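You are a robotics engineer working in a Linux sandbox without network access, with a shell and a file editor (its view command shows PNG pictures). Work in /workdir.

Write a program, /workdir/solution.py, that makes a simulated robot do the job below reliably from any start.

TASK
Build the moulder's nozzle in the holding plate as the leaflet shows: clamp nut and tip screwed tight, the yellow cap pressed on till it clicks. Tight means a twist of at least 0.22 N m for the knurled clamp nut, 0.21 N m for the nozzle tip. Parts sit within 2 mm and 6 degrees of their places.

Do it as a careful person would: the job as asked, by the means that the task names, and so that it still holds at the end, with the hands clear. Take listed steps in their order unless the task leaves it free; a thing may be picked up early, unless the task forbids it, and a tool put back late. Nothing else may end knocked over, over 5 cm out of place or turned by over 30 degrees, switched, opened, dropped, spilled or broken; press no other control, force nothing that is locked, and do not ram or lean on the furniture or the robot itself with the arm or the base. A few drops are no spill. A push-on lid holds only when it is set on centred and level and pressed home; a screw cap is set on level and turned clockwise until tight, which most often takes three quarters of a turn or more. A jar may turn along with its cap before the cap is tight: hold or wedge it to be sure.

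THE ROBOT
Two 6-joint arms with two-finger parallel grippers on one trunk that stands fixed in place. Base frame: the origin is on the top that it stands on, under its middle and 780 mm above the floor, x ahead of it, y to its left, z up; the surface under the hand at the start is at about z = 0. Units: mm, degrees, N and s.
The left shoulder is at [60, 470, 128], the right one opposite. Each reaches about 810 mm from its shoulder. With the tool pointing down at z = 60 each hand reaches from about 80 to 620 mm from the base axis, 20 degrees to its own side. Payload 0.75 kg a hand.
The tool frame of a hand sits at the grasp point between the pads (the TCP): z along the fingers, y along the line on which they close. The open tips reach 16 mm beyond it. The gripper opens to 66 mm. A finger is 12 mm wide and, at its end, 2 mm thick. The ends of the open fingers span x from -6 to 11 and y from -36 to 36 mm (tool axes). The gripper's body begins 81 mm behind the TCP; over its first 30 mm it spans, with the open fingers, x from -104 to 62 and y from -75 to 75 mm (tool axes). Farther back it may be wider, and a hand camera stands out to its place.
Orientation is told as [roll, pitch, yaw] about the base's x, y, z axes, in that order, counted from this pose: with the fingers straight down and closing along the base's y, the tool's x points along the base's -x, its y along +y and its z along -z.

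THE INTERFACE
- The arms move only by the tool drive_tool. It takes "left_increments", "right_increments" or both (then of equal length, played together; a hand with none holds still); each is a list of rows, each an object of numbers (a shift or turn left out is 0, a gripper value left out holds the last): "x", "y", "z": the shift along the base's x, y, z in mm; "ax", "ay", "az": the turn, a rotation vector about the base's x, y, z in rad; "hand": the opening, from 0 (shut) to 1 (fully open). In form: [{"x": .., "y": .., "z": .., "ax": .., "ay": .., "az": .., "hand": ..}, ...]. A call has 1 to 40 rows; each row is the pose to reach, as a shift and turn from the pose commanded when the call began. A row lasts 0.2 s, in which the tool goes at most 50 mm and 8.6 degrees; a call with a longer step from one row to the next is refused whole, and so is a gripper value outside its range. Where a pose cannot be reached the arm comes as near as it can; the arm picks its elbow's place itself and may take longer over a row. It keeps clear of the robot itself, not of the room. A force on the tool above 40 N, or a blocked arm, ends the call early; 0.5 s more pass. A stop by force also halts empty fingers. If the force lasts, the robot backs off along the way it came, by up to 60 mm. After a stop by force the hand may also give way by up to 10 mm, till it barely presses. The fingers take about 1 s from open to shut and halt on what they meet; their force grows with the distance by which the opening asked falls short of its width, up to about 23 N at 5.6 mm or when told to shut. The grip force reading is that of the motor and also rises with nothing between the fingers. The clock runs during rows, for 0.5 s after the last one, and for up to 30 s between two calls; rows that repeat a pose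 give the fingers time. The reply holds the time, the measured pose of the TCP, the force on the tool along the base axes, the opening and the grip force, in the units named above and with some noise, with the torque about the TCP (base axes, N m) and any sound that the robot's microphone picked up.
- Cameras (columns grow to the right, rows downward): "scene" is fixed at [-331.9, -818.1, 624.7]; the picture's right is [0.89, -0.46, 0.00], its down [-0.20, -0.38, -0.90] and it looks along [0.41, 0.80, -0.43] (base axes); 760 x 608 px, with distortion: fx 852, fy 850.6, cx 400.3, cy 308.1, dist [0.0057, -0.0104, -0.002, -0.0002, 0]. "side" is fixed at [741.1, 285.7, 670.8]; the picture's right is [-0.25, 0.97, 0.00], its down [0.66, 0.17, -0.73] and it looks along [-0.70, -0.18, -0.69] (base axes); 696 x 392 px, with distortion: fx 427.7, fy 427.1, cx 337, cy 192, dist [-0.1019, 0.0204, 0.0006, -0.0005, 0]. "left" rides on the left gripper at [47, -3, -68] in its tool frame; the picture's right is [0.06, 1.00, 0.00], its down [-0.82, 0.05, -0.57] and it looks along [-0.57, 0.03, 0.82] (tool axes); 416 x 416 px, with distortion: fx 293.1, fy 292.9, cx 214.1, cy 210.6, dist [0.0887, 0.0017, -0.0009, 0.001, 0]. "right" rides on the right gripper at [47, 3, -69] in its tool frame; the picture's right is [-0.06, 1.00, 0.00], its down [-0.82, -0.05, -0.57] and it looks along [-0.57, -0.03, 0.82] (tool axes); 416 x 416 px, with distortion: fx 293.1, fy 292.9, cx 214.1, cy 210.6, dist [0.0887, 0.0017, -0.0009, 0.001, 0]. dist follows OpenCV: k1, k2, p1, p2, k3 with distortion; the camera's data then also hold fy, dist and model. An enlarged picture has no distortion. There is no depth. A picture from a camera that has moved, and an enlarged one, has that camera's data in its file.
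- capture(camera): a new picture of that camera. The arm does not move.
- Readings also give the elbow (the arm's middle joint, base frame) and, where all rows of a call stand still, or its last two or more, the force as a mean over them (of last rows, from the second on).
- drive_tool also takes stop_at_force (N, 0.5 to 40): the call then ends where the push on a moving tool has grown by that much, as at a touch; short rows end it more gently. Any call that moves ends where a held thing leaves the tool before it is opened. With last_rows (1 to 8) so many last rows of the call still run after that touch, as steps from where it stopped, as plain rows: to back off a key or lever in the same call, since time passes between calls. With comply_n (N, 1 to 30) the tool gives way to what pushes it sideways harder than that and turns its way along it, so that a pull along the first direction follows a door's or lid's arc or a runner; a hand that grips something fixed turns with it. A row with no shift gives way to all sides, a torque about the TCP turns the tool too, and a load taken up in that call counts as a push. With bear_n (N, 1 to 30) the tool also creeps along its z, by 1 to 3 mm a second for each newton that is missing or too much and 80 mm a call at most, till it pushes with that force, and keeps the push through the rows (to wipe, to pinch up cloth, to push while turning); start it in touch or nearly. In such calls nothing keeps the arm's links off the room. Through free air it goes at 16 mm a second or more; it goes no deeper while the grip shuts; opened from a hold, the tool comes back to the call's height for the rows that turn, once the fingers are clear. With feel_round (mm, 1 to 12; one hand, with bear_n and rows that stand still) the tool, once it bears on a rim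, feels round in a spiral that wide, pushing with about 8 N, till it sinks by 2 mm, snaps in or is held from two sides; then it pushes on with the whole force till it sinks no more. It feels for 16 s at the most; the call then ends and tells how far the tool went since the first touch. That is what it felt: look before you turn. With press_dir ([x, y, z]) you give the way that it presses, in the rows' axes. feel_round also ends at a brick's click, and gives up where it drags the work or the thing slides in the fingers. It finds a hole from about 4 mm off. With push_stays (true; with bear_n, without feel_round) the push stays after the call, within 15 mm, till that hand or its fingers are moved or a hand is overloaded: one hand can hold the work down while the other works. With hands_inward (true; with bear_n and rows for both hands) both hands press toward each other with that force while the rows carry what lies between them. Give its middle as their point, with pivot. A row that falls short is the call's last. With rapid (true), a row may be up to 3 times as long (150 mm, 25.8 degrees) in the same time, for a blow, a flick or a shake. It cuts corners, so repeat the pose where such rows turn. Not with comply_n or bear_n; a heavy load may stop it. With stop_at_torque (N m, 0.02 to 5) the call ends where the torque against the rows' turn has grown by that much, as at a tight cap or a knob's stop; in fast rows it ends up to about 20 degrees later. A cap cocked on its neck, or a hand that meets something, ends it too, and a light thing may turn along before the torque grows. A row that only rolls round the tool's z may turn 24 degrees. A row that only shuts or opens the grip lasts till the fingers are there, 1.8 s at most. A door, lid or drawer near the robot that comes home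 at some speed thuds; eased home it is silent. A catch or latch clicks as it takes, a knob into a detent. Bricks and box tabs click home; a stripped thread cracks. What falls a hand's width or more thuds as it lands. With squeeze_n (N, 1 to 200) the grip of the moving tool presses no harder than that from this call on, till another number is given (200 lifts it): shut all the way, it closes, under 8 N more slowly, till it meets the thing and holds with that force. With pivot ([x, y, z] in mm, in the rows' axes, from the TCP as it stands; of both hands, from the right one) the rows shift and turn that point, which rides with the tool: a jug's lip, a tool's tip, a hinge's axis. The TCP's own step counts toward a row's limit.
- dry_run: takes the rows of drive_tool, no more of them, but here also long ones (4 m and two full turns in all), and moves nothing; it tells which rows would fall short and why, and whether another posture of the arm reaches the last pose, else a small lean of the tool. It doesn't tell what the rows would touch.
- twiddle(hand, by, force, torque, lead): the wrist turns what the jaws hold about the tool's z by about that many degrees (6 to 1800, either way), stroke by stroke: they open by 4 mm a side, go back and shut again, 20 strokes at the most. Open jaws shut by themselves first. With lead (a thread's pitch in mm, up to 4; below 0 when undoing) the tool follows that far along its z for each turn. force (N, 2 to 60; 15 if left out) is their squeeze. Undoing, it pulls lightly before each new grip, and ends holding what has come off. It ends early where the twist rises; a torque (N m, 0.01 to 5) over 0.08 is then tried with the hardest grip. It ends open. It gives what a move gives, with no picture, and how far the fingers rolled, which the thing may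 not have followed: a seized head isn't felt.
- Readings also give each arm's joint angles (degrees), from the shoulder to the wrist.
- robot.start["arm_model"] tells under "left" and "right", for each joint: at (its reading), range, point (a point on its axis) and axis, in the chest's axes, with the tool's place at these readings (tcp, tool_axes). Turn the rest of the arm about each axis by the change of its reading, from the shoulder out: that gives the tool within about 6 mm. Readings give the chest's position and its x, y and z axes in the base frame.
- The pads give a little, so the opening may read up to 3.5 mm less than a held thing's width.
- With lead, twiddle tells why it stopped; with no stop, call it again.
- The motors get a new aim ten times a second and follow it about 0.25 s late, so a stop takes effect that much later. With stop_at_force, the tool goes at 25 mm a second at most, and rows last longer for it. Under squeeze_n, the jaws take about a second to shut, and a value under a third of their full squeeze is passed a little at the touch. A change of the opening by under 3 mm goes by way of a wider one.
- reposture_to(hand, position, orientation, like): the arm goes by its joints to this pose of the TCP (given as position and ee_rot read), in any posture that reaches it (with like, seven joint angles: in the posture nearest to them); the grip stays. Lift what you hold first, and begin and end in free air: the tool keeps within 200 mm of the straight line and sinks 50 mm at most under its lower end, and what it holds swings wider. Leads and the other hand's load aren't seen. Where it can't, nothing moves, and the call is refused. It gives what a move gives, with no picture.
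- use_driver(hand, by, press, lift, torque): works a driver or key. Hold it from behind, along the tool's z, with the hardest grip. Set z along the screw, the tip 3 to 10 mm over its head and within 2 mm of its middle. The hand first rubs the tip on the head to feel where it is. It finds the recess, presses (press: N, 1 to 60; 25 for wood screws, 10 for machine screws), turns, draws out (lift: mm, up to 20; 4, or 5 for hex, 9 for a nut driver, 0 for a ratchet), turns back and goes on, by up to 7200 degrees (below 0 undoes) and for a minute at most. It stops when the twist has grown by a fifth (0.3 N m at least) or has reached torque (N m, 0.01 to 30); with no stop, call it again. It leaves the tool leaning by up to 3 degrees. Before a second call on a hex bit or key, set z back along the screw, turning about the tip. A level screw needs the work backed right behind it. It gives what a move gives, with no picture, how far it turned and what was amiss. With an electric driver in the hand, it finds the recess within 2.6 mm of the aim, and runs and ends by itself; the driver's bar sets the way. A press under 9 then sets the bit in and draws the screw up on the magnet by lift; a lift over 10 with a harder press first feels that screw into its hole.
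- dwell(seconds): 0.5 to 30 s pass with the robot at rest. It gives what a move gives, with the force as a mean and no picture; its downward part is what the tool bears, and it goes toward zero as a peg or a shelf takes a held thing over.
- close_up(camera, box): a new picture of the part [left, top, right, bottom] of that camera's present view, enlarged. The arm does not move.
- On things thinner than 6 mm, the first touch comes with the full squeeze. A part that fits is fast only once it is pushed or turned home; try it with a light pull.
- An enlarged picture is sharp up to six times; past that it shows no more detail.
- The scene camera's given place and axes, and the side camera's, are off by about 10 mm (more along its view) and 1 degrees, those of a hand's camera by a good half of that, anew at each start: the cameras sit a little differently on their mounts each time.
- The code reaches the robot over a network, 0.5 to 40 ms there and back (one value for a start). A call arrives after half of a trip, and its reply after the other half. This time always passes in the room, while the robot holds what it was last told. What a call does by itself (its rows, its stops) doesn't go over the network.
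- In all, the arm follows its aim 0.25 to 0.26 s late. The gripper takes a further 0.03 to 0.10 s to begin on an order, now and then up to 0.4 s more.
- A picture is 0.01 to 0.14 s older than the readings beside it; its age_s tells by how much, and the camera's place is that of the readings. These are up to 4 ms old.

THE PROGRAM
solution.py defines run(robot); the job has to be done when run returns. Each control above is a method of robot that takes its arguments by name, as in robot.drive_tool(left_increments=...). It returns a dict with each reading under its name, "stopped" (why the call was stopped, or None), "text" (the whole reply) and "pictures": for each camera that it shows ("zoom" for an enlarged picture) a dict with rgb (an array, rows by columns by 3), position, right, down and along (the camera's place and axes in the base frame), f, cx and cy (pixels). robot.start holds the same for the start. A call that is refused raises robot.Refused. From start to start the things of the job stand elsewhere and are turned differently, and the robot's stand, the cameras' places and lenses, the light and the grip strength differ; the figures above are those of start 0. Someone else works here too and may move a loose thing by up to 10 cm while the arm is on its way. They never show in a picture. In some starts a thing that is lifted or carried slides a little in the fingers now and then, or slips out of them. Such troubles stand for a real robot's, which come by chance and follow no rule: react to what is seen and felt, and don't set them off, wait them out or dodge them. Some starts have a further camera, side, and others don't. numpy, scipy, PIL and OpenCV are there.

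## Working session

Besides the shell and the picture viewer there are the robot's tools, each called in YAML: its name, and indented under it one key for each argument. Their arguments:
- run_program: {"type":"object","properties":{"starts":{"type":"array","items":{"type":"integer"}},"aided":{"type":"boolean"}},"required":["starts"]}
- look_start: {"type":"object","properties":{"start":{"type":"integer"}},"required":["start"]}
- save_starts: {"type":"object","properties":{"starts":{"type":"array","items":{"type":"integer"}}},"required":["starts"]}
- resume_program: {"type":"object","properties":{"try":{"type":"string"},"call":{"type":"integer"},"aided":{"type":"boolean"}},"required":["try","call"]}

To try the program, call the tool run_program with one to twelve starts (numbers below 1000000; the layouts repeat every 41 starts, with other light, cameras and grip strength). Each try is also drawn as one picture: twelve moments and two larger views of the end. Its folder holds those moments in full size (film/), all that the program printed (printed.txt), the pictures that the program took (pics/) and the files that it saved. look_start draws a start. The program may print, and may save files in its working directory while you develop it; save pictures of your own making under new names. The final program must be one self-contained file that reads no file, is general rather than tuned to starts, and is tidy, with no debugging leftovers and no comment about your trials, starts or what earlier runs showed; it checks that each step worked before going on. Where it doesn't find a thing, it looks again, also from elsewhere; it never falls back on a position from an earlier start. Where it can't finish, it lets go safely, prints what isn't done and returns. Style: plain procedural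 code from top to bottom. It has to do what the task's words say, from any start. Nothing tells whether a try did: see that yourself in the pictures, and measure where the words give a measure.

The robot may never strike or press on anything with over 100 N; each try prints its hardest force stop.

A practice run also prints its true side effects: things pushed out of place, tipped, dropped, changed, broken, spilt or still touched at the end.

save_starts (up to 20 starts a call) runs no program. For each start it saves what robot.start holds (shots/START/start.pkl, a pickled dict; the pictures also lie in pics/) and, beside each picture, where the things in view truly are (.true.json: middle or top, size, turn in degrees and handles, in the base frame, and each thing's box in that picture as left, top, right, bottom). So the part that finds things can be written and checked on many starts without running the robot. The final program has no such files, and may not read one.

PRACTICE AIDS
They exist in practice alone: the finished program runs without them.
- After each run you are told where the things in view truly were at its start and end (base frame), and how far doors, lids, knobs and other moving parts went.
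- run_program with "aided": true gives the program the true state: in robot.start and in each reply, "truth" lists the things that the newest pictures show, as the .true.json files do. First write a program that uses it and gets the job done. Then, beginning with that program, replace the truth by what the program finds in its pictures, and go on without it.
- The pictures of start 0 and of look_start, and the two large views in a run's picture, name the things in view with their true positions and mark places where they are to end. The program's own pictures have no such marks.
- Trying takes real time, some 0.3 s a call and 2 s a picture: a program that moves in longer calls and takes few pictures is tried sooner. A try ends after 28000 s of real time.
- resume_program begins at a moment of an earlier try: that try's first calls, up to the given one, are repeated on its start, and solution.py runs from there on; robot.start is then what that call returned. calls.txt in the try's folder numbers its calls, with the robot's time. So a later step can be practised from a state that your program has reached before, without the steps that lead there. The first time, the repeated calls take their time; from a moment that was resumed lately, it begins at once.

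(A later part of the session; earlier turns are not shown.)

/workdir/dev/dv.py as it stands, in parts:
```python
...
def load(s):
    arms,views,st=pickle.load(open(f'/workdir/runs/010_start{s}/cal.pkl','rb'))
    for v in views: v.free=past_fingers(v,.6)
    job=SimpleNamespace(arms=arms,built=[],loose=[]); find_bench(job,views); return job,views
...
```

```bash
cd /workdir; cat src/70_*
```

```text
# ---------------------------------------------------------------- handling the parts


def load_pose(arm):
    return chain(tool_pose(arm), arm.holds.pose)


def on_nozzle(job, point):
    return length((point - job.nozzle[0])[:2]) < 25


def clicked(job):
    return "snap" in job.heard or "click" in job.heard


def see_load(job, arm):
    """Settle from a picture how the load sits in the fingers; it may have slid or swung about the pads."""
    kind = arm.holds.kind
    view = close_view(job, arm, to_world(load_pose(arm), kind.middle), kind.size + 12)
    least = 0.42
    for k, angle in enumerate(np.array([0, 0, 10, -10, 22, -22, 36, -36, 52, -52, 70, -70]) * DEG):
        pose = chain(view.tool, chain((PAD - turn(Y * angle) @ PAD, turn(Y * angle)), arm.holds.pose))
        if k:
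            pose, _ = fit(kind, pose, [view], (4, 1.5, 4, 4, 7, 12), view.tool[1], tolerance=0.5, rounds=8)
        pose, share = fit(kind, pose, [view], (1.5, 1, 1.5, 2, 4, 6), view.tool[1], tolerance=0.12)
        if k == 0 or share > best[0] + 0.03:
            best = share, pose
        if best[0] > least - 0.01 * k:
            break
    DBG(view, [new_thing(kind, best[1])], f"load {best[0]:.2f} k{k}", chain(inverse(view.tool), best[1])[0] - arm.holds.pose[0], turn_between(arm.holds.pose[1], chain(inverse(view.tool), best[1])[1]) / DEG, arm.opening)
    if best[0] < 0.2:
        raise Setback("it can't be made out in the fingers")
    arm.holds.pose = chain(inverse(view.tool), best[1])


def pick_up(job, thing, grip):
    arm, kind, back = grip.arm, thing.kind, -grip.pose[1][:, 2]
    set_fingers(job, arm, grip.opening)
    reach(job, arm, shifted(grip.pose, APPROACH * back))
    view = close_view(job, arm, middle_of(thing), kind.size + 14)
    expected = chain(grip.pose, grip.load.pose)
    spread = (2.5, 2.5, 0.5, 0, 0, 4 * (kind.period > 0)) if tilt(expected) < DEG else (1.5, 1.5, 0.7, 0.7, 0.7, 1)
    pose, share = fit(kind, expected, [view], spread, others=standing(job, thing))
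    DBG(view, [new_thing(kind, pose)], f"pick {share:.2f}", pose[0] - expected[0], others=standing(job, thing))
    thing.share = 0.0
    if share < 0.28:
        raise Setback("it isn't where it was seen")
    hand = chain(pose, inverse(grip.load.pose))
    glide(job, arm, hand, 6)
    settle(job, arm, hand, 12 * back, (1.3, 1.5), tries=4)
    DBG("grip miss", to_local(hand, tool_pose(arm)[0]))
    if length(tool_pose(arm)[0] - hand[0]) < 4:
        set_fingers(job, arm, 0, squeeze_n=200)
    if not -5 < arm.opening - grip_width(kind) < 3:
        DBG("opening", arm.opening)
        set_fingers(job, arm, grip.opening)
        glide(job, arm, shifted(hand, APPROACH * back))
        raise Setback("the fingers didn't get hold of it")
    place, axes = chain(inverse(tool_pose(arm)), pose)
    arm.holds = new_thing(kind, (place * [1, 0, 1], swing(axes[:, 2], axes[:, 2] * [1, 0, 1]) @ axes))
    forget(job, thing)
    glide(job, arm, shifted(hand, 30 * (pose[1][:, 2] if on_nozzle(job, pose[0]) else unit(back + Z))), 8)
    see_load(job, arm)


def let_go(job, arm):
    """Open the fingers. Returns the thing as it was left."""
    thing = new_thing(arm.holds.kind, load_pose(arm))
    job.last_seen, arm.holds = middle_of(thing), None
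    set_fingers(job, arm, grip_width(thing.kind) + 14)
    return thing


def set_down(job, arm):
    way = way_to_set_down(job, arm, arm.holds)
    if not way:
        raise Setback("there is no place to set it down")
    DBG("set down", way.pose[0], tilt(way.pose) / DEG)
    reach(job, arm, shifted(way.hand, HOVER * Z))
    see_load(job, arm)
    hand = chain(way.pose, inverse(arm.holds.pose))
    glide(job, arm, shifted(hand, 8 * Z), 5)
    glide(job, arm, hand, 2.5, touching=True)
    press_down(job, arm, 2)
    job.loose.append(let_go(job, arm))
    job.loose[-1].share = SURE
    back_off(job, arm, shifted(hand, -APPROACH * hand[1][:, 2]))


def sight_nozzle(job, views, point, *hiding):
    """Correct the nozzle's place from views of its parts near a point. Tells whether they show it there."""
    marks = [part for part in job.built if part.kind.radius > 10 and gaps([part], point[None])[0] < 38]
    shift = 0 * Z
    for scatter, tolerance, count in (2.6, 0.9, 1500), (1.2, 0.4, 700), (0.5, 0.2, 400), (0.25, 0.15, 300):
        shifts = np.r_[[0 * Z, shift], shift + CHANCE.normal(0, scatter, (count, 3))]
        shares = np.array([edge_shares(part.kind, part.pose[0] + shifts, np.array([part.pose[1]] * len(shifts)), views,
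                                       [*standing(job, part), *hiding], tolerance) for part in marks])
        best = np.argmax(shares.sum(0) - 0.005 * (job.nozzle[0][2] + shifts[:, 2] - POCKET_FLOOR) ** 2)
        shift = shifts[best]
    found = shares[:, best].max() > 0.3
    job.nozzle = shifted(job.nozzle, shift * found)
    for part in job.built:
        part.pose = shifted(part.pose, shift * found)
    DBG(views[-1], marks, f"nozzle {views[0].arm.side[0]} {shares[:, best].round(1)}", shift, job.nozzle[0][2] - 20, others=[*standing(job), *hiding])
    return found


def find_plate(job):
    """Make sure that the empty holding plate is where it was seen, or else find it anew."""
    for _ in range(4):
        if not job.built:
            plate = locate(job, PLATE)
            forget(job, plate)
            job.built.append(plate)
            job.nozzle = plate.pose[0] + POCKET_FLOOR * Z, plate.pose[1] @ turn(Z * np.pi * (plate.pose[1][0, 1] < 0))
        point = seat_pose(job, 8)[0]
        arm = look_at(job, point, Z, 150, job.fixed + job.loose)
        if not arm or sight_nozzle(job, [close_view(job, arm, point, 40)], point):
            return
        forget(job, job.built.pop())
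    raise Stuck("the holding plate can't be found")


def mount(job, arm, step, way):
    """Lead the load down the nozzle's axis until it is well on, and let it go."""
    def hand(depth, twist=0.0):
        return chain(seat_pose(job, step.mouth - depth, way.spin + twist), inverse(load.pose))

    load = arm.holds
    reach(job, arm, hand(-HOVER))
    for _ in range(3):
        see_load(job, arm)
        point = seat_pose(job, step.mouth - 12)[0]
        if not sight_nozzle(job, [close_view(job, arm, point, 40)], point, new_thing(load.kind, load_pose(arm))):
            raise Setback("the nozzle isn't where it was")
        if strain(arm, hand(-HOVER / 2), hand(way.depth)) > 1:
            raise Setback("it has turned too far in the fingers")
        width = arm.opening
        follow(job, [(arm, straight_way(arm, tool_pose(arm), hand(-14), 4) + straight_way(arm, hand(-14), hand(-4), 4))])
        settle(job, arm, hand(-4), 10 * Z, point=load.pose[0], tries=5)
        DBG("settled", load_pose(arm)[0] - seat_pose(job, step.mouth)[0], tilt(load_pose(arm)) / DEG)
        glide(job, arm, hand(way.depth), 3 if way.depth < 30 else 5, touching=True)
        DBG("down", way.depth, load_pose(arm)[0] - seat_pose(job, step.mouth)[0], tilt(load_pose(arm)) / DEG)
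        if way.depth < 30:
            press_down(job, arm, 3)
        depth = (seat_pose(job, step.mouth)[0] - load_pose(arm)[0])[2]
        DBG("depth", depth, arm.opening - width, job.heard)
        for force in (10, 16, 22):
            if load.kind is CAP and depth > step.lead_in and not clicked(job):
                press_down(job, arm, force, 10)
                DBG("pressed", force, job.heard, (seat_pose(job, step.mouth)[0] - load_pose(arm)[0])[2])
        if load.kind is BODY and depth > step.lead_in:
            # Screwing would turn the body against the pocket's flats, and the terminals with it.
            glide(job, arm, hand(depth, -2 * POCKET_PLAY), touching=True, rest=3)
            press_down(job, arm, 3)
        if depth > step.lead_in or arm.opening < width - 3:
            let_go(job, arm)
        back_off(job, arm, hand(-HOVER))
        if not arm.holds:
            return
    raise Setback("it doesn't go on")


def height_of(job, part):
    return part.pose[0][2] - job.nozzle[0][2]


def spin_of(job, part):
    return turn_between(job.nozzle[1], part.pose[1])[2]


def seen_seated(job, part, view):
    """Whether a view shows a part at its place on the nozzle, and no higher; if so, its spin is taken from the view."""
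    kind, inside = part.kind, part.kind.name in INSIDE
    spins = np.arange(0, 60, 12) * DEG if kind is TIP else np.array([0, -15, 15]) * DEG if kind is BAND else [0, 0]
    spread = 0.7, 0.7, 1 if inside else 2.2, 0.5, 0.5, 5 * (kind.period > 0)
    seen = new_thing(kind, max((fit(kind, (part.pose[0], part.pose[1] @ turn(Z * spin)), [view], spread, others=standing(job),
                                    crowd=200, rounds=10) for spin in spins), key=lambda entry: entry[1])[0])
    off = seen.pose[0] - part.pose[0]
    DBG(view, [seen], f"seat {likeness(job, seen, [view], 0.2):.2f}", off, spin_of(job, seen) / DEG, others=standing(job))
    if likeness(job, seen, [view], 0.2) < (0.2 if inside else 0.26) or length(off[:2]) > 2.5 or off[2] > (5 if inside else 2.8):
        return False
    part.pose = part.pose[0], seat_pose(job, 0, spin_of(job, seen))[1]
    return True


def is_seated(job, kind, seat):
    """Look whether a part sits on the nozzle at its height, and if so count it as built."""
    inside = kind.name in INSIDE
    point = seat_pose(job, seat + kind.height * (1.0 if inside else 0.4))[0]
    for angle in (1.0, -1.0, 3.0):
        part = new_thing(kind, seat_pose(job, seat))
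        side = Z if inside else Z + turn(Z * angle) @ job.nozzle[1][:, 1]
        job.loose.append(part)
        arm = look_at(job, point, side, 225 - seat if inside else 110 + 1.3 * kind.size, job.built[:2] * inside + job.fixed, 6.0)
        forget(job, part)
        if arm:
            view = close_view(job, arm, point, kind.size + 20)
            sight_nozzle(job, [view], seat_pose(job, 128 if inside else seat)[0], part)
            part.pose = seat_pose(job, seat)
            if seen_seated(job, part, view):
                job.built.append(part)
                return True
    return False


def look_for_caught(job, step):
    """Look for a part that has caught on the nozzle or sits askew, and count it as loose."""
    thing = new_thing(step.kind, seat_pose(job, step.mouth - 5))
    job.loose.append(thing)
    views = close_views(job, thing, [Z + 0.8 * Y, Z - 0.8 * Y], 35)
    forget(job, thing)
    options = [new_thing(step.kind, seat_pose(job, height)) for height in np.arange(step.mouth, step.seat - 1, -9)[:6]]
    for option in options:
        option.pose, _ = fit(step.kind, option.pose, views, (4, 4, 3, 6, 6, 0), others=standing(job), tolerance=0.5, rounds=6)
        option.share = make_out(job, option, views, 0.25)
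    best = max(options, key=lambda option: option.share)
    DBG(views[0], [best], f"caught {best.share:.2f}", best.pose[0] - job.nozzle[0], tilt(best.pose) / DEG)
    job.loose += [best] * int(best.share > LIKELY)


def fit_part(job, step):
    """Fetch a part and put it on the nozzle, by way of standing it up where it can't go on as it is held."""
    job.setbacks = 0
    for _ in range(14):
        arm = next((arm for arm in job.arms if arm.holds), None)
        try:
            if not arm:
                if step.kind is BODY:
                    find_plate(job)
                job.wanted = locate(job, step.kind)
                grip = choose_grip(job, job.wanted, step)
                DBG("WANT", step.kind.name, job.wanted.pose[0], tilt(job.wanted.pose) / DEG, job.wanted.share)
                if not grip:
                    job.wanted.share = 0.0
                    raise Setback("no hand can get at it")
                DBG("grip", grip.arm.side, "lean", 180 - tilt(grip.load.pose) / DEG, grip.load.pose[1][0, 2], "room", grip.room, grip.cost, grip.way.cost)
                arm = grip.arm
                pick_up(job, job.wanted, grip)
            way = way_to_mount(job, arm, arm.holds, step) if job.setbacks % 3 < 2 else None
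            if not way:
                set_down(job, arm)
                job.setbacks += job.setbacks % 3 == 2
                continue
            mount(job, arm, step, way)
        except Setback as setback:
            job.setbacks += 1
            print(f"{step.kind.name}: {setback}")
            DBG("SETBACK", setback)
        if arm and not arm.holds and on_nozzle(job, job.last_seen):
            if is_seated(job, step.kind, step.seat):
                return
            if step.kind is CAP and clicked(job):
                job.built.append(new_thing(CAP, seat_pose(job, step.seat)))
                return
            look_for_caught(job, step)
    raise Stuck(f"the {step.kind.name} can't be put in its place")
```

```bash
cd /workdir; cat src/80_*; cat dev/t_all.py dev/t_u.py; cat dev/build.py dev/ed.py
```

```text
# ---------------------------------------------------------------- screwing, lining up and pressing

THREAD_PITCH, THREAD_LENGTH = 1.5, 6.0
STROKE = 240 * DEG
TIGHT = 0.42  # N m as read, which includes the wrist's friction


def hand_on_axis(job, height, yaw):
    """The pose of an upright hand on the nozzle's axis, its fingertips at a height above the body's foot."""
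    return seat_pose(job, height + FINGER_REACH)[0], hand_axes(yaw)


def come_down(job, arm, height, yaw, opening):
    """Open a hand, centre it over the nozzle by two views from opposite sides, and lower its fingertips to a height."""
    place, axes = over_nozzle(job, arm, hand_on_axis(job, height, yaw))
    aside = -np.sign(readings_for(arm, (place, axes))[5]) * 150 * DEG
    point = seat_pose(job, 116)[0]
    set_fingers(job, arm, opening)
    reach(job, arm, (place, axes @ turn(Z * aside)))
    views = [close_view(job, arm, point, 40)]
    roll(job, arm, -aside, rapid=True)
    roll(job, arm, 0)
    sight_nozzle(job, views + [close_view(job, arm, point, 40)], point)
    glide(job, arm, hand_on_axis(job, height, yaw), 6)
    settle(job, arm, hand_on_axis(job, height, yaw), 10 * Z, (1.0, 1.8), tries=4)
    DBG("came down", tool_pose(arm)[0] - hand_on_axis(job, height, yaw)[0])


def over_nozzle(job, arm, pose):
    """The pose raised until the fingers are clear of the rings, or as far as the arm reaches."""
    lifts = np.linspace(max(25, job.nozzle[0][2] + 150 - pose[0][2]), 0, 12)
    return shifted(pose, Z * next((lift for lift in lifts if joint_room(arm, shifted(pose, lift * Z)) > 0), 0))


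def screw_down(job, step):
    """Run the last part down its thread, stroke by stroke, and tighten it. Tells whether it got tight."""
    part = job.built[-1]
    arm = min(job.arms, key=lambda arm: length(arm.shoulder - job.nozzle[0]))
    flats = heading(part.pose[1][:, 1]) + evenly(6)
    yaw = min(flats, key=lambda yaw: abs(readings_for(arm, hand_on_axis(job, step.seat, yaw))[5] + 130 * DEG))
    opening, sunk, tips = grip_width(part.kind) + 16, step.seat - height_of(job, part), step.seat + 2.0
    come_down(job, arm, tips - 0.6 * sunk, yaw, opening)
    for _ in range(12):
        set_fingers(job, arm, 0, weight=0.7, squeeze_n=10)
        DBG("stroke", arm.opening, tool_pose(arm)[0] - hand_on_axis(job, step.seat - sunk, yaw)[0])
        start = arm.aim[5]
        free = roll(job, arm, STROKE, THREAD_PITCH * STROKE / (2 * np.pi), stop_at_torque=0.13) and arm.twist < 0.16
        held = arm.opening > grip_width(part.kind) - 4
        sunk = min(THREAD_LENGTH, sunk + THREAD_PITCH * (arm.q[5] - start) / (2 * np.pi))
        DBG(" rolled", free, (arm.q[5] - start) / DEG, arm.twist, arm.opening, tool_pose(arm)[0] - hand_on_axis(job, step.seat - sunk, yaw)[0])
        tight = held and not free and tighten(job, arm)
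        part.pose = seat_pose(job, step.seat - sunk)[0], turn(Z * (start - arm.q[5])) @ part.pose[1]
        set_fingers(job, arm, opening, squeeze_n=200)
        if tight:
            break
        if not held:
            tips = max(tips - 1.5, step.seat - 2.5)
        roll(job, arm, -np.floor((arm.aim[5] + 160 * DEG) / (60 * DEG)) * 60 * DEG, rapid=True)
        pose = hand_on_axis(job, tips - 0.6 * sunk, heading(-tool_pose(arm)[1][:, 0]))
        settle(job, arm, pose, 10 * Z, (1.5, 2.0), tries=4)
    back_off(job, arm, over_nozzle(job, arm, tool_pose(arm)))
    return tight


def tighten(job, arm):
    """Turn on in small steps with the hardest grip. Tells whether the twist rose far enough."""
    set_fingers(job, arm, 0, squeeze_n=200)
    twists = [0.0]
    while min(twists[-2:]) < TIGHT and arm.aim[5] < JOINT_HIGH[5] and max(twists[-4:]) > 0.02 * min(len(twists) - 3, 8):
        roll(job, arm, (3 if twists[-1] < TIGHT else 1) * DEG)
        twists.append(arm.twist)
    DBG(" twists", twists)
    roll(job, arm, arm.q[5] - arm.aim[5])
    return min(twists[-2:]) >= TIGHT


def screw_tight(job, step):
    """Screw the last part down until it is tight; one whose thread doesn't take is set on anew."""
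    for attempt in range(4):
        tight = screw_down(job, step)
        part = job.built.pop()
        turned_enough = height_of(job, part) < step.seat - 0.8 * THREAD_LENGTH
        down = is_seated(job, step.kind, step.seat - THREAD_LENGTH)
        if not down and not tight and (turned_enough or attempt):
            look_for_caught(job, step)
            fit_part(job, step)
        elif not down:
            job.built.append(part)
        if tight and (down or turned_enough):
            return
    raise Stuck(f"the {step.kind.name} doesn't screw tight")


def terminal_spin(job, part):
    """Look at a ring's terminal, from more sides if need be. Tells how far it is out of line."""
    ring_only, terminal = (new_kind("", part.kind.colour, piece) for piece in part.kind.pieces)
    views, facing = [], part.pose[1][:, 1]
    for angle in (0, 2.1, -2.1):
        point = middle_of(part)
        arm = look_at(job, point, Z + turn(Z * angle) @ facing, 140, job.fixed)
        if not arm:
            continue
        views.append(close_view(job, arm, point, 50))
        sight_nozzle(job, views[-1:], point)
        others = [new_thing(ring_only, part.pose), *standing(job, part)]
        turns = [turn(Z * spin) @ part.pose[1] for spin in evenly(120)]
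        shares = [edge_shares(terminal, part.pose[0][None], axes[None], views, others, 0.6)[0] for axes in turns]
        DBG("terminal", max(shares), np.argmax(shares) * 3, np.sort(shares)[-15])
        if max(shares) > np.sort(shares)[-15] + 0.17 or angle < 0:
            part.pose, share = fit(part.kind, (part.pose[0], turns[np.argmax(shares)]), views, (0.4, 0.4, 0.4, 0, 0, 2),
                                   others=others[1:])
            DBG(views[-1], [part], f"spin {share:.2f} {turn_between(job.nozzle[1], part.pose[1])[2] / DEG:.1f}", others=others[1:])
            break
    return spin_of(job, part) - IN_LINE


def push_terminal(job, part, angle):
    """Turn a ring by an angle: the fingers stand loosely around it, and one pushes its terminal along while the camera watches."""
    opening, way, goal = 49.0, np.sign(angle), spin_of(job, part) + angle
    (_, _, low), (half_width, _, high) = part.kind.pieces[1].box
    tips = max(low - 1, high - 8)
    height = height_of(job, part) + tips
    options = []
    for arm, finger in product(job.arms, (0, 1)):
        edge = finger_points(opening, np.array([high - tips]))[finger, 2 * ((way > 0) != finger)] @ DOWN
        touch = heading(part.pose[1][:, 1]) - way * np.arcsin(half_width / length(edge[:2])) - heading(edge)
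        yaws = np.linspace(touch - way * 22 * DEG, touch + angle + way * 12 * DEG, 12)
        cost = strain(arm, *(hand_on_axis(job, height, yaw) for yaw in yaws)) + 0.02 * edge[0]
        options.append((cost + length(arm.shoulder - job.nozzle[0]) / 500, arm, yaws[0]))
    _, arm, yaw = min(options, key=lambda option: option[0])
    come_down(job, arm, height, yaw, opening + 14)
    set_fingers(job, arm, opening, weight=0.5)
    roll(job, arm, -angle - way * 15 * DEG)
    gained = max(abs(angle) - 7 * DEG, 0)
    for _ in range(9):
        part.pose = part.pose[0], turn(Z * way * gained) @ part.pose[1]
        point = middle_of(part)
        views = [close_view(job, arm, point, 42)]
        sight_nozzle(job, views, point)
        pose, _ = fit(part.kind, part.pose, views, (0.4, 0.4, 0.3, 0, 0, 4), others=standing(job, part), crowd=150)
        part.pose = part.pose[0], pose[1]
        rest = way * wrap(goal - spin_of(job, part))
        DBG(views[0], [new_thing(part.kind, pose)], f"push {_:.2f} rest {rest / DEG:.1f}", arm.twist, others=standing(job, part))
        if rest < 0.8 * DEG or abs(arm.aim[5]) > JOINT_HIGH[5]:
            break
        gained = min(rest + 0.4 * DEG, 5 * DEG) / 2
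        roll(job, arm, -2 * way * gained)
    roll(job, arm, way * 15 * DEG)
    set_fingers(job, arm, opening + 14)
    back_off(job, arm, over_nozzle(job, arm, tool_pose(arm)))


def line_up(job, parts, clamp=None):
    """Bring the terminals of rings in line with the plate's short axis. A clamp nut over them is tightened again after each push."""
    for attempt in range(7):
        for part in parts:
            off = terminal_spin(job, part)
            if abs(off) > ((3.3 if clamp else 2.2) + 0.15 * attempt) * DEG:
                break
        else:
            return
        if clamp and off < 0:
            off -= 2 * POCKET_PLAY
        push_terminal(job, part, np.clip(-off, -120 * DEG, 120 * DEG))
        if clamp:
            screw_tight(job, clamp)
    print("the terminals may not be quite in line")


def press_cap(job):
    """Press on the cap with the shut fingertips until it clicks."""
    top = to_world(job.built[-1].pose, Z * CAP.height)
    options = []
    for arm, yaw, lean in product(job.arms, evenly(12), np.arange(-30, 31, 10) * DEG):
        axes = hand_axes(yaw, lean)
        pose = top + 5 * Z - axes @ [PAD[0], 0, FINGER_REACH], axes
        options.append((strain(arm, pose, shifted(pose, HOVER * Z)) + 2 * abs(lean) + 0.02 * effort(arm.q, readings_for(arm, pose)), arm, pose))
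    _, arm, pose = min(options, key=lambda option: option[0])
    for force in (12, 18, 24, 30):
        set_fingers(job, arm, 0)
        reach(job, arm, shifted(pose, HOVER * Z))
        glide(job, arm, pose, 5)
        settle(job, arm, pose, 10 * Z, (1.0, 2.5), tries=4)
        press_down(job, arm, force, 16)
        DBG("pressed", force, job.heard, tool_pose(arm)[0] - pose[0])
        back_off(job, arm, shifted(pose, HOVER * Z))
        if clicked(job):
            return
    raise Stuck("the cap doesn't click")


# ---------------------------------------------------------------- the job


def get_ready(job):
    """Calibrate the arms, and find the bench and the things on it."""
    views = []
    for _ in range(3):
        views = views[-20:] + survey(job)
        if calibrate(job, views) and find_bench(job, views):
            break
        for arm in job.arms:
            arm.errors = np.zeros(8)
    else:
        raise Stuck("the bench can't be made out")
    views += look_around(job, to_world(job.mats.pose, grid((245,), (-290, -240, -190, -130), (20,))))
    take_stock(job, views)
    DBG(*[f"\n   {t.kind.name} {t.share:.2f} {middle_of(t).round()} {tilt(t.pose) / DEG:.0f}" for t in job.loose + job.doubtful if t.share < .3 or tilt(t.pose) > .1], len(job.loose))


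def build(job, step):
    job.heard = ""
    fit_part(job, step)
    if (step.kind is BAND or step.kind is SENSOR) and abs(spin_of(job, job.built[-1]) - IN_LINE) > 2 * DEG:
        line_up(job, job.built[-1:])
    if step.kind is NUT or step.kind is TIP:
        screw_tight(job, step)
    if step.kind is NUT:
        line_up(job, job.built[-5:-1], step)
    if step.kind is CAP and not clicked(job):
        press_cap(job)


def withdraw(job):
    """Put down what is still held, and take both hands away from the work."""
    for arm in job.arms:
        try:
            if arm.holds:
                set_down(job, arm)
            if job.built and not park(job, arm):
                back_off(job, arm, shifted(tool_pose(arm), 50 * Z))
        except (Setback, job.robot.Refused) as trouble:
            print(f"the {arm.side} hand isn't clear: {trouble}")


def new_job(robot):
    job = SimpleNamespace(robot=robot, arms=[new_arm(robot.start, side) for side in ("left", "right")], heard="", fixed=[],
                          built=[], loose=[], doubtful=[], wanted=None, setbacks=0, last_seen=np.array([280.0, 50, 0]))
    take_readings(job, robot.start)
    for arm in job.arms:
        arm.aim = arm.q
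    return job


def run(robot):
    job, steps = new_job(robot), list(STEPS)
    try:
        get_ready(job)
        while steps:
            DBG(job, steps[0].kind.name)
            build(job, steps[0])
            steps.pop(0)
        print("The nozzle is built.")
    except (Setback, Stuck, robot.Refused) as trouble:
        print(f"Stopped: {trouble}. Not done: " + ", ".join(step.kind.name for step in steps))
        DBG(traceback.format_exc())
    withdraw(job)


run_final=run
def run(robot):
    try:
        if robot.start['t']==0: return run_final(begin(robot))
        job=restore(robot); relink(job)
        for st in STEPS[max(len(job.built)-1,0):UNTIL]:
            checkpoint(job,st.kind.name); build(job,st)
        withdraw(job)
    except Exception as e:
        log(traceback.format_exc()); print('FAILED',repr(e))
    finally: log('END cpu',time.process_time())
UNTIL=15
import glob,sys
src=''.join(open(f).read() for f in sorted(glob.glob('/workdir/src/*.py')))
open('/workdir/dev/sol.py','w').write(src)
if len(sys.argv)>1:
    if sys.argv[1]=='final':
        src=''.join(l for l in src.splitlines(True) if not l.strip().startswith('DBG(')); tail=''; assert 'DBG' not in src
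    else: tail='\n\n'+open('/workdir/dev/h.py').read()+''.join(open(f).read() for f in sys.argv[1:])
    open('/workdir/solution.py','w').write(src.rstrip('\n')+'\n'+tail)
def sub(f,a,b,n=1):
    f='/workdir/src/'+[x for x in __import__('os').listdir('/workdir/src') if x.startswith(str(f))][0]
    s=open(f).read(); assert a in s,(f,a); open(f,'w').write(s.replace(a,b) if n==0 else s.replace(a,b,n))
def func(f,name,new):
    import re
    f='/workdir/src/'+[x for x in __import__('os').listdir('/workdir/src') if x.startswith(str(f))][0]
    s=open(f).read(); a=s.index(f'def {name}('); b=s.index('\n\n\n',a)
    open(f,'w').write(s[:a]+new.strip('\n')+s[b:] if new.strip() else s[:a]+s[b+3:])
```

```bash
cd /workdir; cat dev/lg.sh dev/rp.sh; ls runs | tail -14; dev/lg.sh 024 11 660 730 | cut -c1-170 | tail -50
```

```text
#!/bin/bash
# lg.sh run start from to [pattern]
sed 's/  */ /g; s/\[ /[/g; s/ \]/]/g' /workdir/runs/$1_start$2/log.txt | awk -v a=$3 -v b=$4 '{if($1 ~ /^\[[0-9]+$/) n=substr($1,2)+0; if(n>=a && n<=b) print}' | grep -E "${5:-.}" | sed -E 's/([0-9]\.[0-9])[0-9]+([] ])/\1\2/3g' | cut -c1-${6:-150}
#!/bin/bash
# rp.sh run start from to
awk -v a=$3 -v b=$4 '$1>=a && $1<=b' /workdir/runs/$1_start$2/replies.txt | sed "s/drive_tool //; s/_increments//; s/[',]//g; s/None//; s/press_dir: .0 0 -1.//; s/the commanded pose is now the measured one//" | cut -c1-${5:-260}
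023_start6
023_start8
024_start11
024_start12
024_start13
024_start15
024_start18
024_start2
024_start21
024_start28
024_start30
024_start4
024_start7
024_start8
[663 1236s] nozzle l [0.5 0.5 0.6] [2.18 -0.57 -1.7] -4.43
[667 1244s] came down [0.65 -0.41 0.6]
[670 1246s] nozzle l [0.4 0.4 0.4 0.3 0.3 0.3] [-0.53 2.63 -1.2] -5.65
[670 1246s] push 0.56 rest 2.3 -0.1
[672 1248s] nozzle l [0.3 0.4 0.4 0.4 0.4 0.3] [0.07 1.44 0.3] -5.26
[672 1248s] push 0.56 rest 1.9 -0.11
[674 1249s] nozzle l [0.3 0.3 0.3 0.4 0.4 0.3] [0.18 0.3 -0.34] -5.6
[674 1249s] push 0.49 rest 2.0 -0.04
[676 1251s] nozzle l [0.2 0.2 0.3 0.2 0.3 0.3] [-0.85 2.32 0.1] -5.43
[676 1251s] push 0.39 rest -6.4 -0.09
[685 1262s] nozzle l [0.4 0.5 0.5] [1.28 -6.74 2.1] -3.25
[690 1271s] came down [0.61 -0.26 -0.1]
[691 1273s] stroke 45.3 [0.39 -0.05 3.1]
[692 1276s] rolled False 34.4 -0.02 44.3 [-0.58 -0.4 5.5]
[696 1279s] twists [0.0, 0.38, 0.66, 0.62]
[701 1289s] nozzle l [0.6 0.4 0.5 0.3] [-1.25 -0.01 -0.2] -3.46
[701 1289s] seat 0.54 [0.15 0.7 0.4] 0.0
[705 1304s] nozzle r [0.4 0. 0.6 0.6 0.6 0.4] [-1.37 0.49 0.5] -2.88
[705 1304s] terminal 0.76 0 0.26
[705 1304s] spin 0.71 -4.8
[707 1306s] nozzle r [0.5 0.6 0.6 0.6 0.4 0.3] [0.73 0.32 0.6] -2.24
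[707 1306s] terminal 0.77 0 0.25
[707 1306s] spin 0.65 -4.0
[709 1309s] nozzle r [0.4 0.6 0.6 0.4 0.3 0.4] [-0.02 0.26 -0.1] -2.35
[709 1309s] terminal 0.35 351 0.17
[709 1309s] spin 0.53 2.4
[715 1320s] nozzle r [0.5 0.4 0.5] [0.42 -0.61 0.6] -1.7
[718 1327s] came down [1.13 0.21 1.6]
[721 1329s] nozzle r [0.4 0.3 0.4 0.3 0.6 0.3] [-0.82 0.42 -2.1] -3.84
[721 1329s] push 0.47 rest 4.8 0.06
[723 1330s] nozzle r [0.4 0.4 0.4 0.3 0.4 0.3] [0.45 -1.15 0.4] -3.42
[723 1330s] push 0.49 rest -4.7 0.05
```

```bash
cd /workdir; cat dev/h.py | head -90; ls runs/024_start11 | head
```

```text
import pickle, time, os, sys, glob, traceback
sys.path.insert(0,'/workdir/dev')
np.set_printoptions(precision=2,suppress=True,linewidth=200)
class Counted:
    def __init__(s,robot,n=0): s.r=robot; s.n=n; s.start=robot.start; s.Refused=robot.Refused; s.t=robot.start.get('t',0)
    def __getattr__(s,name):
        f=getattr(s.r,name)
        def call(**k):
            out=f(**k); s.n+=1; s.t=out.get('t',s.t); s.last=out
            if name not in('capture','close_up'):
                with open('replies.txt','a') as g:
                    hs=[h for h in('left','right') if h+'_increments' in k or k.get('hand')==h]
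                    print(s.n,s.t,name,{a:(len(b) if a.endswith('ments') else b) for a,b in k.items()},*[(out.get(h+'_position'),out.get(h+'_ee_rot'),out.get(h+'_force'),out.get(h+'_torque'),out.get(h+'_grip_width')) for h in hs],out.get('stopped'),[l for l in out['text'].split('\n') if not l.startswith(('t:','left_','right_','chest','truth','left joints allow','right joints allow'))],file=g)
            return out
        return call
RB=None
def log(*a):
    with open('log.txt','a') as f: print(f'[{RB.n} {RB.t:.0f}s]',*[round(float(x),2) if isinstance(x,(float,np.floating)) else x for x in a],file=f)
def checkpoint(job,name):
    r=job.robot; take_readings(job,r.dwell(seconds=.5)); job.robot=None
    pickle.dump((r.n,r.t,job),open(f'ck_{r.n}.pkl','wb')); job.robot=r; log('CHECKPOINT',name)
def begin(robot):
    global RB
    RB=Counted(robot); return RB
def restore(robot):
    global RB
    s=os.getcwd().split('start')[-1]
    for f in sorted(glob.glob(f'/workdir/runs/*_start{s}/ck_*.pkl'),reverse=True):
        n,t,job=pickle.load(open(f,'rb'))
        if abs(t-robot.start['t'])<.15:
            RB=job.robot=Counted(robot,n); take_readings(job,robot.start); log('restored',f); return job
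    raise Exception('no checkpoint at %s'%robot.start['t'])
def start_no(): return int(os.getcwd().split('start')[-1])
def save_fit(view,things,text='',others=()):
    im=np.clip(255*(view.rgb/255.)**.75,0,255).astype(np.uint8)
    for th in things:
        kind,pose=th.kind,th.pose
        p,_=seen_edges(view,kind,pose,[o for o in list(others)+list(things) if o is not th])
        for u in project(view,to_world(pose,p)): cv2.circle(im,tuple(int(x) for x in (u*16).round()),14,(255,0,0),-1,cv2.LINE_AA,4)
    cv2.putText(im,f'{RB.n} {text}',(3,410),0,.45,(255,255,0),1); os.makedirs('fits',exist_ok=True)
    cv2.imwrite(f'fits/{RB.n:04d}_{len(os.listdir("fits")):03d}.jpg',im[...,::-1])
def true_things():
    import truth
    out=[]
    for t in truth.things(start_no()%41):
        for k in KINDS:
            if k.name==t['name']:
                R=turn(Z*t['yaw']*DEG); out.append((k,(np.array(t['centre'],float)-R@np.array([0,{'heater band':4,'sensor ring':5}.get(k.name,0),k.height/2]),R)))
    return out
def DBG(*a,others=()):
    if hasattr(a[0],'arms'): return checkpoint(*a)
    if hasattr(a[0],'rgb'): save_fit(a[0],a[1],a[2],others); a=a[2:]
    log(*a)
def relink(job):
    B={k.name:k for k in KINDS}
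    for t in job.built+job.loose+job.doubtful+[a.holds for a in job.arms if a.holds]: t.kind=B[t.kind.name]
    for t in job.fixed:
        for k in (FURNITURE,LEAFLET,TRUNK,MAST,ARM_BASE):
            if k.name==t.kind.name: t.kind=k
calls.txt
ck_105.pkl
ck_1081.pkl
ck_132.pkl
ck_154.pkl
ck_174.pkl
ck_195.pkl
ck_218.pkl
ck_242.pkl
ck_265.pkl
```

```bash
cd /workdir; grep -n "out of reach" runs/024_start11/replies.txt | cut -d: -f2 | awk '{print $1}' | tr '\n' ' '; echo; dev/rp.sh 024 11 697 716 420
```

```text
713 893 1038 1040 1041 1042 1043 1044 1045 1046 1047 1048 1049 1050 1051 1052 1053 1054 1055 1056 1057 1058 1059 1060 1061 1062 1063 1064 1065 1066 1067 1068 1069 1070 1071 1072 1073 1074 1075 1076 1077 1078 1079 1080 1083 1084 1085 1087 1088 1089 1091 1092 1093 1095 1096 1097 1099 1100 1101 1103 1104 1105 1107 1108 1109 1111 1112 1113 1115 1116 1117 1119 1120 1121 1123 1124 1125 1127 1128 1129 1131 1132 1133 1135 1136 1137 1138 1139 1140 
697 1280.1 {left: 2} ([310.6 -2.3 141.3] [-1.5 -2.3 19.0] [-6.1 10.9 -5.9] [-0.37 -0.11 -0.02] 43.4)  []
698 1281.3 {left: 2 squeeze_n: 200} ([311.2 -2.3 141.2] [-1.5 -2.7 19.3] [2.0 -4.8 1.9] [0.16 0.16 0.0] 61.3)  []
699 1283.0 {left: 6} ([312.1 -1.0 169.3] [-0.9 -2.9 20.3] [-6.7 13.5 -3.4] [-0.25 -0.05 -0.02] 61.3)  []
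700 1289.4 {left: 26} ([315.1 59.4 145.3] [41.0 35.9 127.8] [-0.5 0.4 2.3] [-0.01 0.11 -0.08] 61.3)  []
702 1295.4 {left: 24} ([304.4 503.2 259.0] [3.8 0.6 -4.4] [6.4 1.3 1.5] [-0.05 -0.26 0.01] 61.3)  []
703 1302.9 {right: 34} ([385.9 -7.9 121.1] [-18.6 -6.1 -153.9] [-4.1 -4.7 1.2] [-0.11 0.21 0.05] 63.2)  []
704 1304.0 {right: 3} ([385.8 -4.4 138.8] [-19.9 -2.9 -153.5] [10.3 11.2 1.6] [-0.08 0.16 0.03] 63.2)  []
706 1306.1 {right: 3} ([368.2 -7.8 140.9] [-21.4 -4.7 -153.4] [9.8 12.0 1.2] [0.02 -0.19 -0.07] 63.2)  []
708 1308.8 {right: 6} ([360.6 -13.4 151.2] [-5.5 -3.4 -176.8] [-7.7 -10.4 -4.8] [0.22 -0.08 -0.01] 63.2)  []
710 1310.4 {right: 2} ([360.7 -13.5 155.3] [-5.7 -3.3 -177.0] [-6.2 -8.0 -2.9] [0.07 -0.16 -0.02] 63.2)  []
711 1317.7 {right: 33} ([313.9 -0.1 169.7] [-4.1 3.2 -5.4] [-6.2 -11.9 -3.7] [0.0 -0.03 -0.02] 63.2)  []
713 1319.3 {right: 9 rapid: True} ([312.1 -0.6 168.6] [4.6 6.2 71.1] [-1.5 -3.4 0.9] [0.13 -0.14 -0.03] 63.2)  [right hand out of reach approached as far as the arm can: row 5 (row 5: the arm is stretched; short by 2.0 mm and 7.0 degrees)]
714 1320.2 {right: 2} ([312.1 -0.2 169.6] [4.6 6.0 71.2] [-1.3 -2.6 0.4] [0.15 -0.19 -0.05] 63.2)  []
716 1323.6 {right: 12} ([313.7 -2.0 101.1] [2.6 -2.1 144.3] [8.0 15.9 1.4] [-0.28 0.02 0.02] 63.2)  []
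```

```bash
cd /workdir; for s in 2 4 7 8 11 12 13 15 18 21 28 30; do echo -n "s$s: "; grep "out of reach" runs/024_start$s/replies.txt | awk '{print $1}' | head -30| tr '\n' ' '; echo; done; for s in 0 5 6 14 16 17 19 20 30 33 36; do echo -n "s$s: "; grep "out of reach" runs/023_start$s/replies.txt | awk '{print $1}' | head -30| tr '\n' ' '; echo; done; python3 - <<'E'
import pickle
d=pickle.load(open('/workdir/shots/1/start.pkl','rb'))
print(d['arm_model']['left'])
E
```

```text
s2: 
s4: 647 
s7: 117 
s8: 463 497 593 622 684 739 
s11: 713 893 1038 1040 1041 1042 1043 1044 1045 1046 1047 1048 1049 1050 1051 1052 1053 1054 1055 1056 1057 1058 1059 1060 1061 1062 1063 1064 1065 1066 
s12: 
s13: 
s15: 251 304 330 379 437 486 525 583 957 1205 
s18: 
s21: 
s28: 479 638 
s30: 326 464 541 593 650 713 768 827 
s0: 
s5: 
s6: 
s14: 
s16: 
s17: 
s19: 
s20: 
s30: 
s33: 
s36: 
{'at': [41.35, 9.79, 0.0, 79.51, 0.04, 91.51, 41.01], 'range': [[-175.0, 175.0], [-104.0, 70.0], [0.0, 0.0], [2.0, 178.0], [-175.0, 175.0], [-105.0, 126.0], [-175.0, 175.0]], 'point': [[60.0, 470.0, -48.0], [60.0, 470.0, 0.0], [60.0, 470.0, 0.0], [142.4, 397.5, 285.5], [292.5, 265.4, 288.0], [367.6, 199.3, 289.2], [366.4, 200.3, 184.4]], 'axis': [[0.0, 0.0, -1.0], [0.6606, 0.7507, 0.0], [0.0, 0.0, 0.0], [0.6606, 0.7507, 0.0], [-0.7506, 0.6606, -0.0121], [0.6606, 0.7507, -0.0006], [0.0112, -0.009, 0.9999]], 'slides': [False, False, False, False, False, False, False], 'tcp': [365.4, 201.1, 89.4], 'tool_axes': [[-0.9999, 0.0051, 0.0104], [0.0052, 0.9999, 0.0089], [-0.0104, 0.009, -0.9999]]}
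```

```bash
cd /workdir; dev/rp.sh 024 11 1030 1043 420; echo; for p in "8 463" "15 251" "15 304" "30 326" "7 117" "4 647" "28 479"; do set -- $p; dev/rp.sh 024 $1 $(($2-2)) $(($2+1)) 420; echo; done
```

```text
1030 1889.5 {left: 31 stop_at_torque: 0.13} ([311.8 -2.2 158.0] [-3.4 4.5 178.1] [4.7 -12.3 8.2] [0.01 0.16 0.23] 32.3)  []
1031 1890.4 {left: 2 squeeze_n: 200} ([310.9 -3.0 159.1] [-6.3 4.4 178.3] [-3.7 6.8 -9.5] [-0.59 0.04 0.02] 32.3)  []
1032 1891.3 {left: 2} ([311.2 -3.2 159.1] [-6.4 4.6 176.8] [6.5 -17.6 5.8] [-0.25 0.23 0.27] 32.3)  []
1033 1892.2 {left: 2} ([311.2 -3.2 159.2] [-6.6 4.4 174.4] [-0.1 -0.4 -4.6] [-0.39 -0.19 0.31] 32.3)  []
1034 1893.2 {left: 2} ([311.3 -3.2 159.2] [-6.8 4.2 171.9] [2.8 -9.7 -0.6] [-0.21 -0.11 0.45] 32.4)  []
1035 1894.1 {left: 2} ([311.4 -3.1 159.2] [-6.7 4.1 170.7] [-4.3 7.9 -9.7] [-0.59 -0.29 0.44] 32.4)  []
1036 1895.1 {left: 2} ([310.8 -3.1 159.3] [-6.8 4.1 170.8] [-6.5 12.5 -11.7] [-0.68 -0.01 0.02] 32.4)  []
1037 1896.2 {left: 2 squeeze_n: 200} ([311.4 -2.4 168.7] [-9.3 4.6 170.9] [-6.2 13.9 -4.2] [-0.24 -0.06 -0.02] 48.6)  []
1038 1897.0 {left: 2} ([312.0 -1.7 173.9] [-10.6 4.9 171.0] [-1.5 4.6 -0.2] [-0.15 0.01 -0.06] 48.6)  [left hand out of reach approached as far as the arm can: row 1 (row 1: the arm is stretched; short by 4.0 mm and 1.0 degrees)]
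1039 1904.3 {left: 14} ([317.1 7.2 316.8] [17.6 -2.1 -157.4] [-3.1 5.0 -6.5] [0.23 0.02 0.06] 48.6) stopped in row 14 (left hand): the arm was blocked;  [stops so far: 1 stopped in row 14 (left hand): the arm was blocked; the commanded pose is now the measured one]
1040 1905.0 {left: 6} ([318.1 5.1 314.1] [17.6 -2.1 -157.4] [-2.6 4.2 -6.8] [0.18 0.16 -0.02] 48.6)  [left hand out of reach approached as far as the arm can: row 1 (row 1: joint 3 at its end (1 is at the shoulder); short by 5.0 mm and 1.0 degrees) stops so far: 1]
1041 1905.8 {left: 6} ([320.5 5.4 318.6] [18.8 -2.2 -157.4] [3.2 -4.9 4.8] [-0.17 -0.16 0.07] 48.6)  [left hand out of reach approached as far as the arm can: row 1 (row 1: joint 3 at its end (1 is at the shoulder); short by 4.0 mm and 1.0 degrees) stops so far: 1]
1042 1906.6 {left: 6} ([323.4 3.1 315.7] [19.0 -2.1 -158.3] [1.9 -3.4 3.5] [-0.19 -0.16 0.06] 48.6)  [left hand out of reach approached as far as the arm can: row 1 (row 1: joint 3 at its end (1 is at the shoulder); short by 4.0 mm and 2.0 degrees) stops so far: 1]
1043 1907.3 {left: 6} ([326.7 -0.5 308.6] [18.7 -2.1 -159.2] [-3.8 5.6 -10.1] [0.22 0.04 0.04] 48.6)  [left hand out of reach approached as far as the arm can: row 1 (row 1: joint 3 at its end (1 is at the shoulder); short by 4.0 mm and 2.0 degrees) stops so far: 1]

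461 961.4 {left: 2} ([313.9 3.0 157.6] [-8.8 -4.2 -144.0] [6.3 -10.9 1.4] [0.19 0.15 0.0] 65.6)  [stops so far: 1 the hardest at 40 N]
463 962.4 {left: 10} ([313.9 3.0 157.8] [-8.8 -4.2 -144.1] [5.6 -11.1 1.1] [0.17 0.16 -0.01] 65.6)  [left hand out of reach approached as far as the arm can: row 1 (row 1: the arm is stretched; short by 6.0 mm and 3.0 degrees) stops so far: 1 the hardest at 40 N]
464 964.1 {left: 6} ([312.4 4.4 100.8] [-1.2 -4.2 -143.4] [7.2 -12.3 0.7] [0.17 0.16 -0.01] 65.6)  [stops so far: 1 the hardest at 40 N]

250 464.3 {left: 2} ([352.2 -10.9 96.7] [10.1 -9.6 156.8] [-2.9 4.3 -0.9] [0.12 -0.02 0.01] 62.7)  []
251 470.0 {left: 34} ([345.5 85.5 207.8] [4.4 16.0 -40.3] [2.2 -2.0 -2.5] [-0.26 -0.06 -0.04] 62.7)  [left hand out of reach approached as far as the arm can: row 24 (row 24: joint 5 at its end (1 is at the shoulder); short by 4.0 mm and 4.0 degrees)]
252 472.5 {left: 10} ([311.7 0.8 173.1] [0.8 -3.7 -11.8] [2.0 -2.0 4.0] [0.18 0.21 -0.02] 62.7)  []

302 560.5 {left: 31} ([314.2 -6.4 172.1] [2.9 -0.1 -11.9] [-8.5 16.1 -5.0] [-0.13 -0.07 -0.02] 62.8)  []
304 562.6 {left: 9 rapid: True} ([310.7 -4.8 172.2] [-4.7 2.0 -135.0] [-1.4 2.3 0.0] [-0.2 -0.04 -0.03] 62.8)  [left hand out of reach approached as far as the arm can: row 8 (row 8: the arm is stretched; short by 3.0 mm and 10.0 degrees)]
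305 563.5 {left: 2} ([311.1 -4.7 172.2] [-4.7 2.1 -134.9] [-2.1 3.3 0.8] [-0.04 0.08 -0.04] 62.8)  []

325 623.6 {right: 2} ([308.0 -33.6 109.2] [-2.1 -7.9 109.9] [-2.0 -1.9 -1.6] [0.08 -0.19 0.0] 65.8)  []
326 628.2 {right: 24} ([274.8 -50.2 206.1] [-19.7 -0.9 -7.0] [3.6 6.8 3.9] [-0.04 0.1 0.08] 65.8)  [right hand out of reach approached as far as the arm can: row 19 (row 19: joint 5 at its end (1 is at the shoulder); short by 4.0 mm and 3.0 degrees)]
327 629.7 {right: 5} ([302.4 5.4 164.2] [-3.6 -5.7 -10.0] [6.2 13.0 3.3] [-0.13 -0.01 0.0] 65.8)  []

115 223.7 {left: 5} ([366.2 23.4 54.4] [-4.7 1.0 151.5] [-0.1 -0.4 -5.2] [-0.16 -0.21 0.0] 14.4)  []
117 228.6 {left: 27} ([329.7 76.2 177.7] [0.8 22.4 -70.9] [6.8 -11.9 3.2] [-0.14 -0.18 -0.01] 14.4)  [left hand out of reach approached as far as the arm can: row 21 (row 21: joint 5 at its end (1 is at the shoulder); short by 4.0 mm and 3.0 degrees)]
118 230.2 {left: 5} ([287.8 1.7 192.5] [4.6 2.4 -65.1] [8.8 -18.4 5.5] [0.23 0.06 0.01] 14.4)  []

646 1191.0 {left: 2} ([353.1 18.1 110.9] [8.1 -16.9 -179.2] [-1.1 2.1 -1.1] [-0.01 0.09 -0.03] 61.9)  [stops so far: 9 the hardest at 48 N]
647 1196.4 {left: 30} ([315.9 76.1 230.4] [6.8 13.3 -24.5] [11.0 -16.4 6.9] [0.19 0.17 -0.03] 61.9)  [left hand out of reach approached as far as the arm can: row 23 (row 23: joint 5 at its end (1 is at the shoulder); short by 4.0 mm and 4.0 degrees) stops so far: 9 the hardest at 48 N]
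648 1198.2 {left: 6} ([278.3 4.0 174.2] [-0.8 -0.5 -9.9] [7.0 -16.7 3.1] [0.21 0.18 -0.03] 61.9)  [stops so far: 9 the hardest at 48 N]

478 941.2 {left: 2} ([370.0 -2.9 139.1] [19.4 -4.6 150.0] [5.4 -6.9 4.0] [0.1 0.24 -0.05] 62.9)  []
479 947.5 {left: 35} ([332.5 75.2 198.7] [5.4 17.1 -33.6] [10.4 -14.9 4.1] [0.1 0.15 -0.04] 62.9)  [left hand out of reach approached as far as the arm can: row 27 (row 27: joint 5 at its end (1 is at the shoulder); short by 5.0 mm and 7.0 degrees)]
480 949.6 {left: 8} ([316.6 6.9 174.6] [1.7 -2.4 -9.4] [7.5 -16.0 4.1] [0.16 0.19 -0.01] 62.9)  []
```

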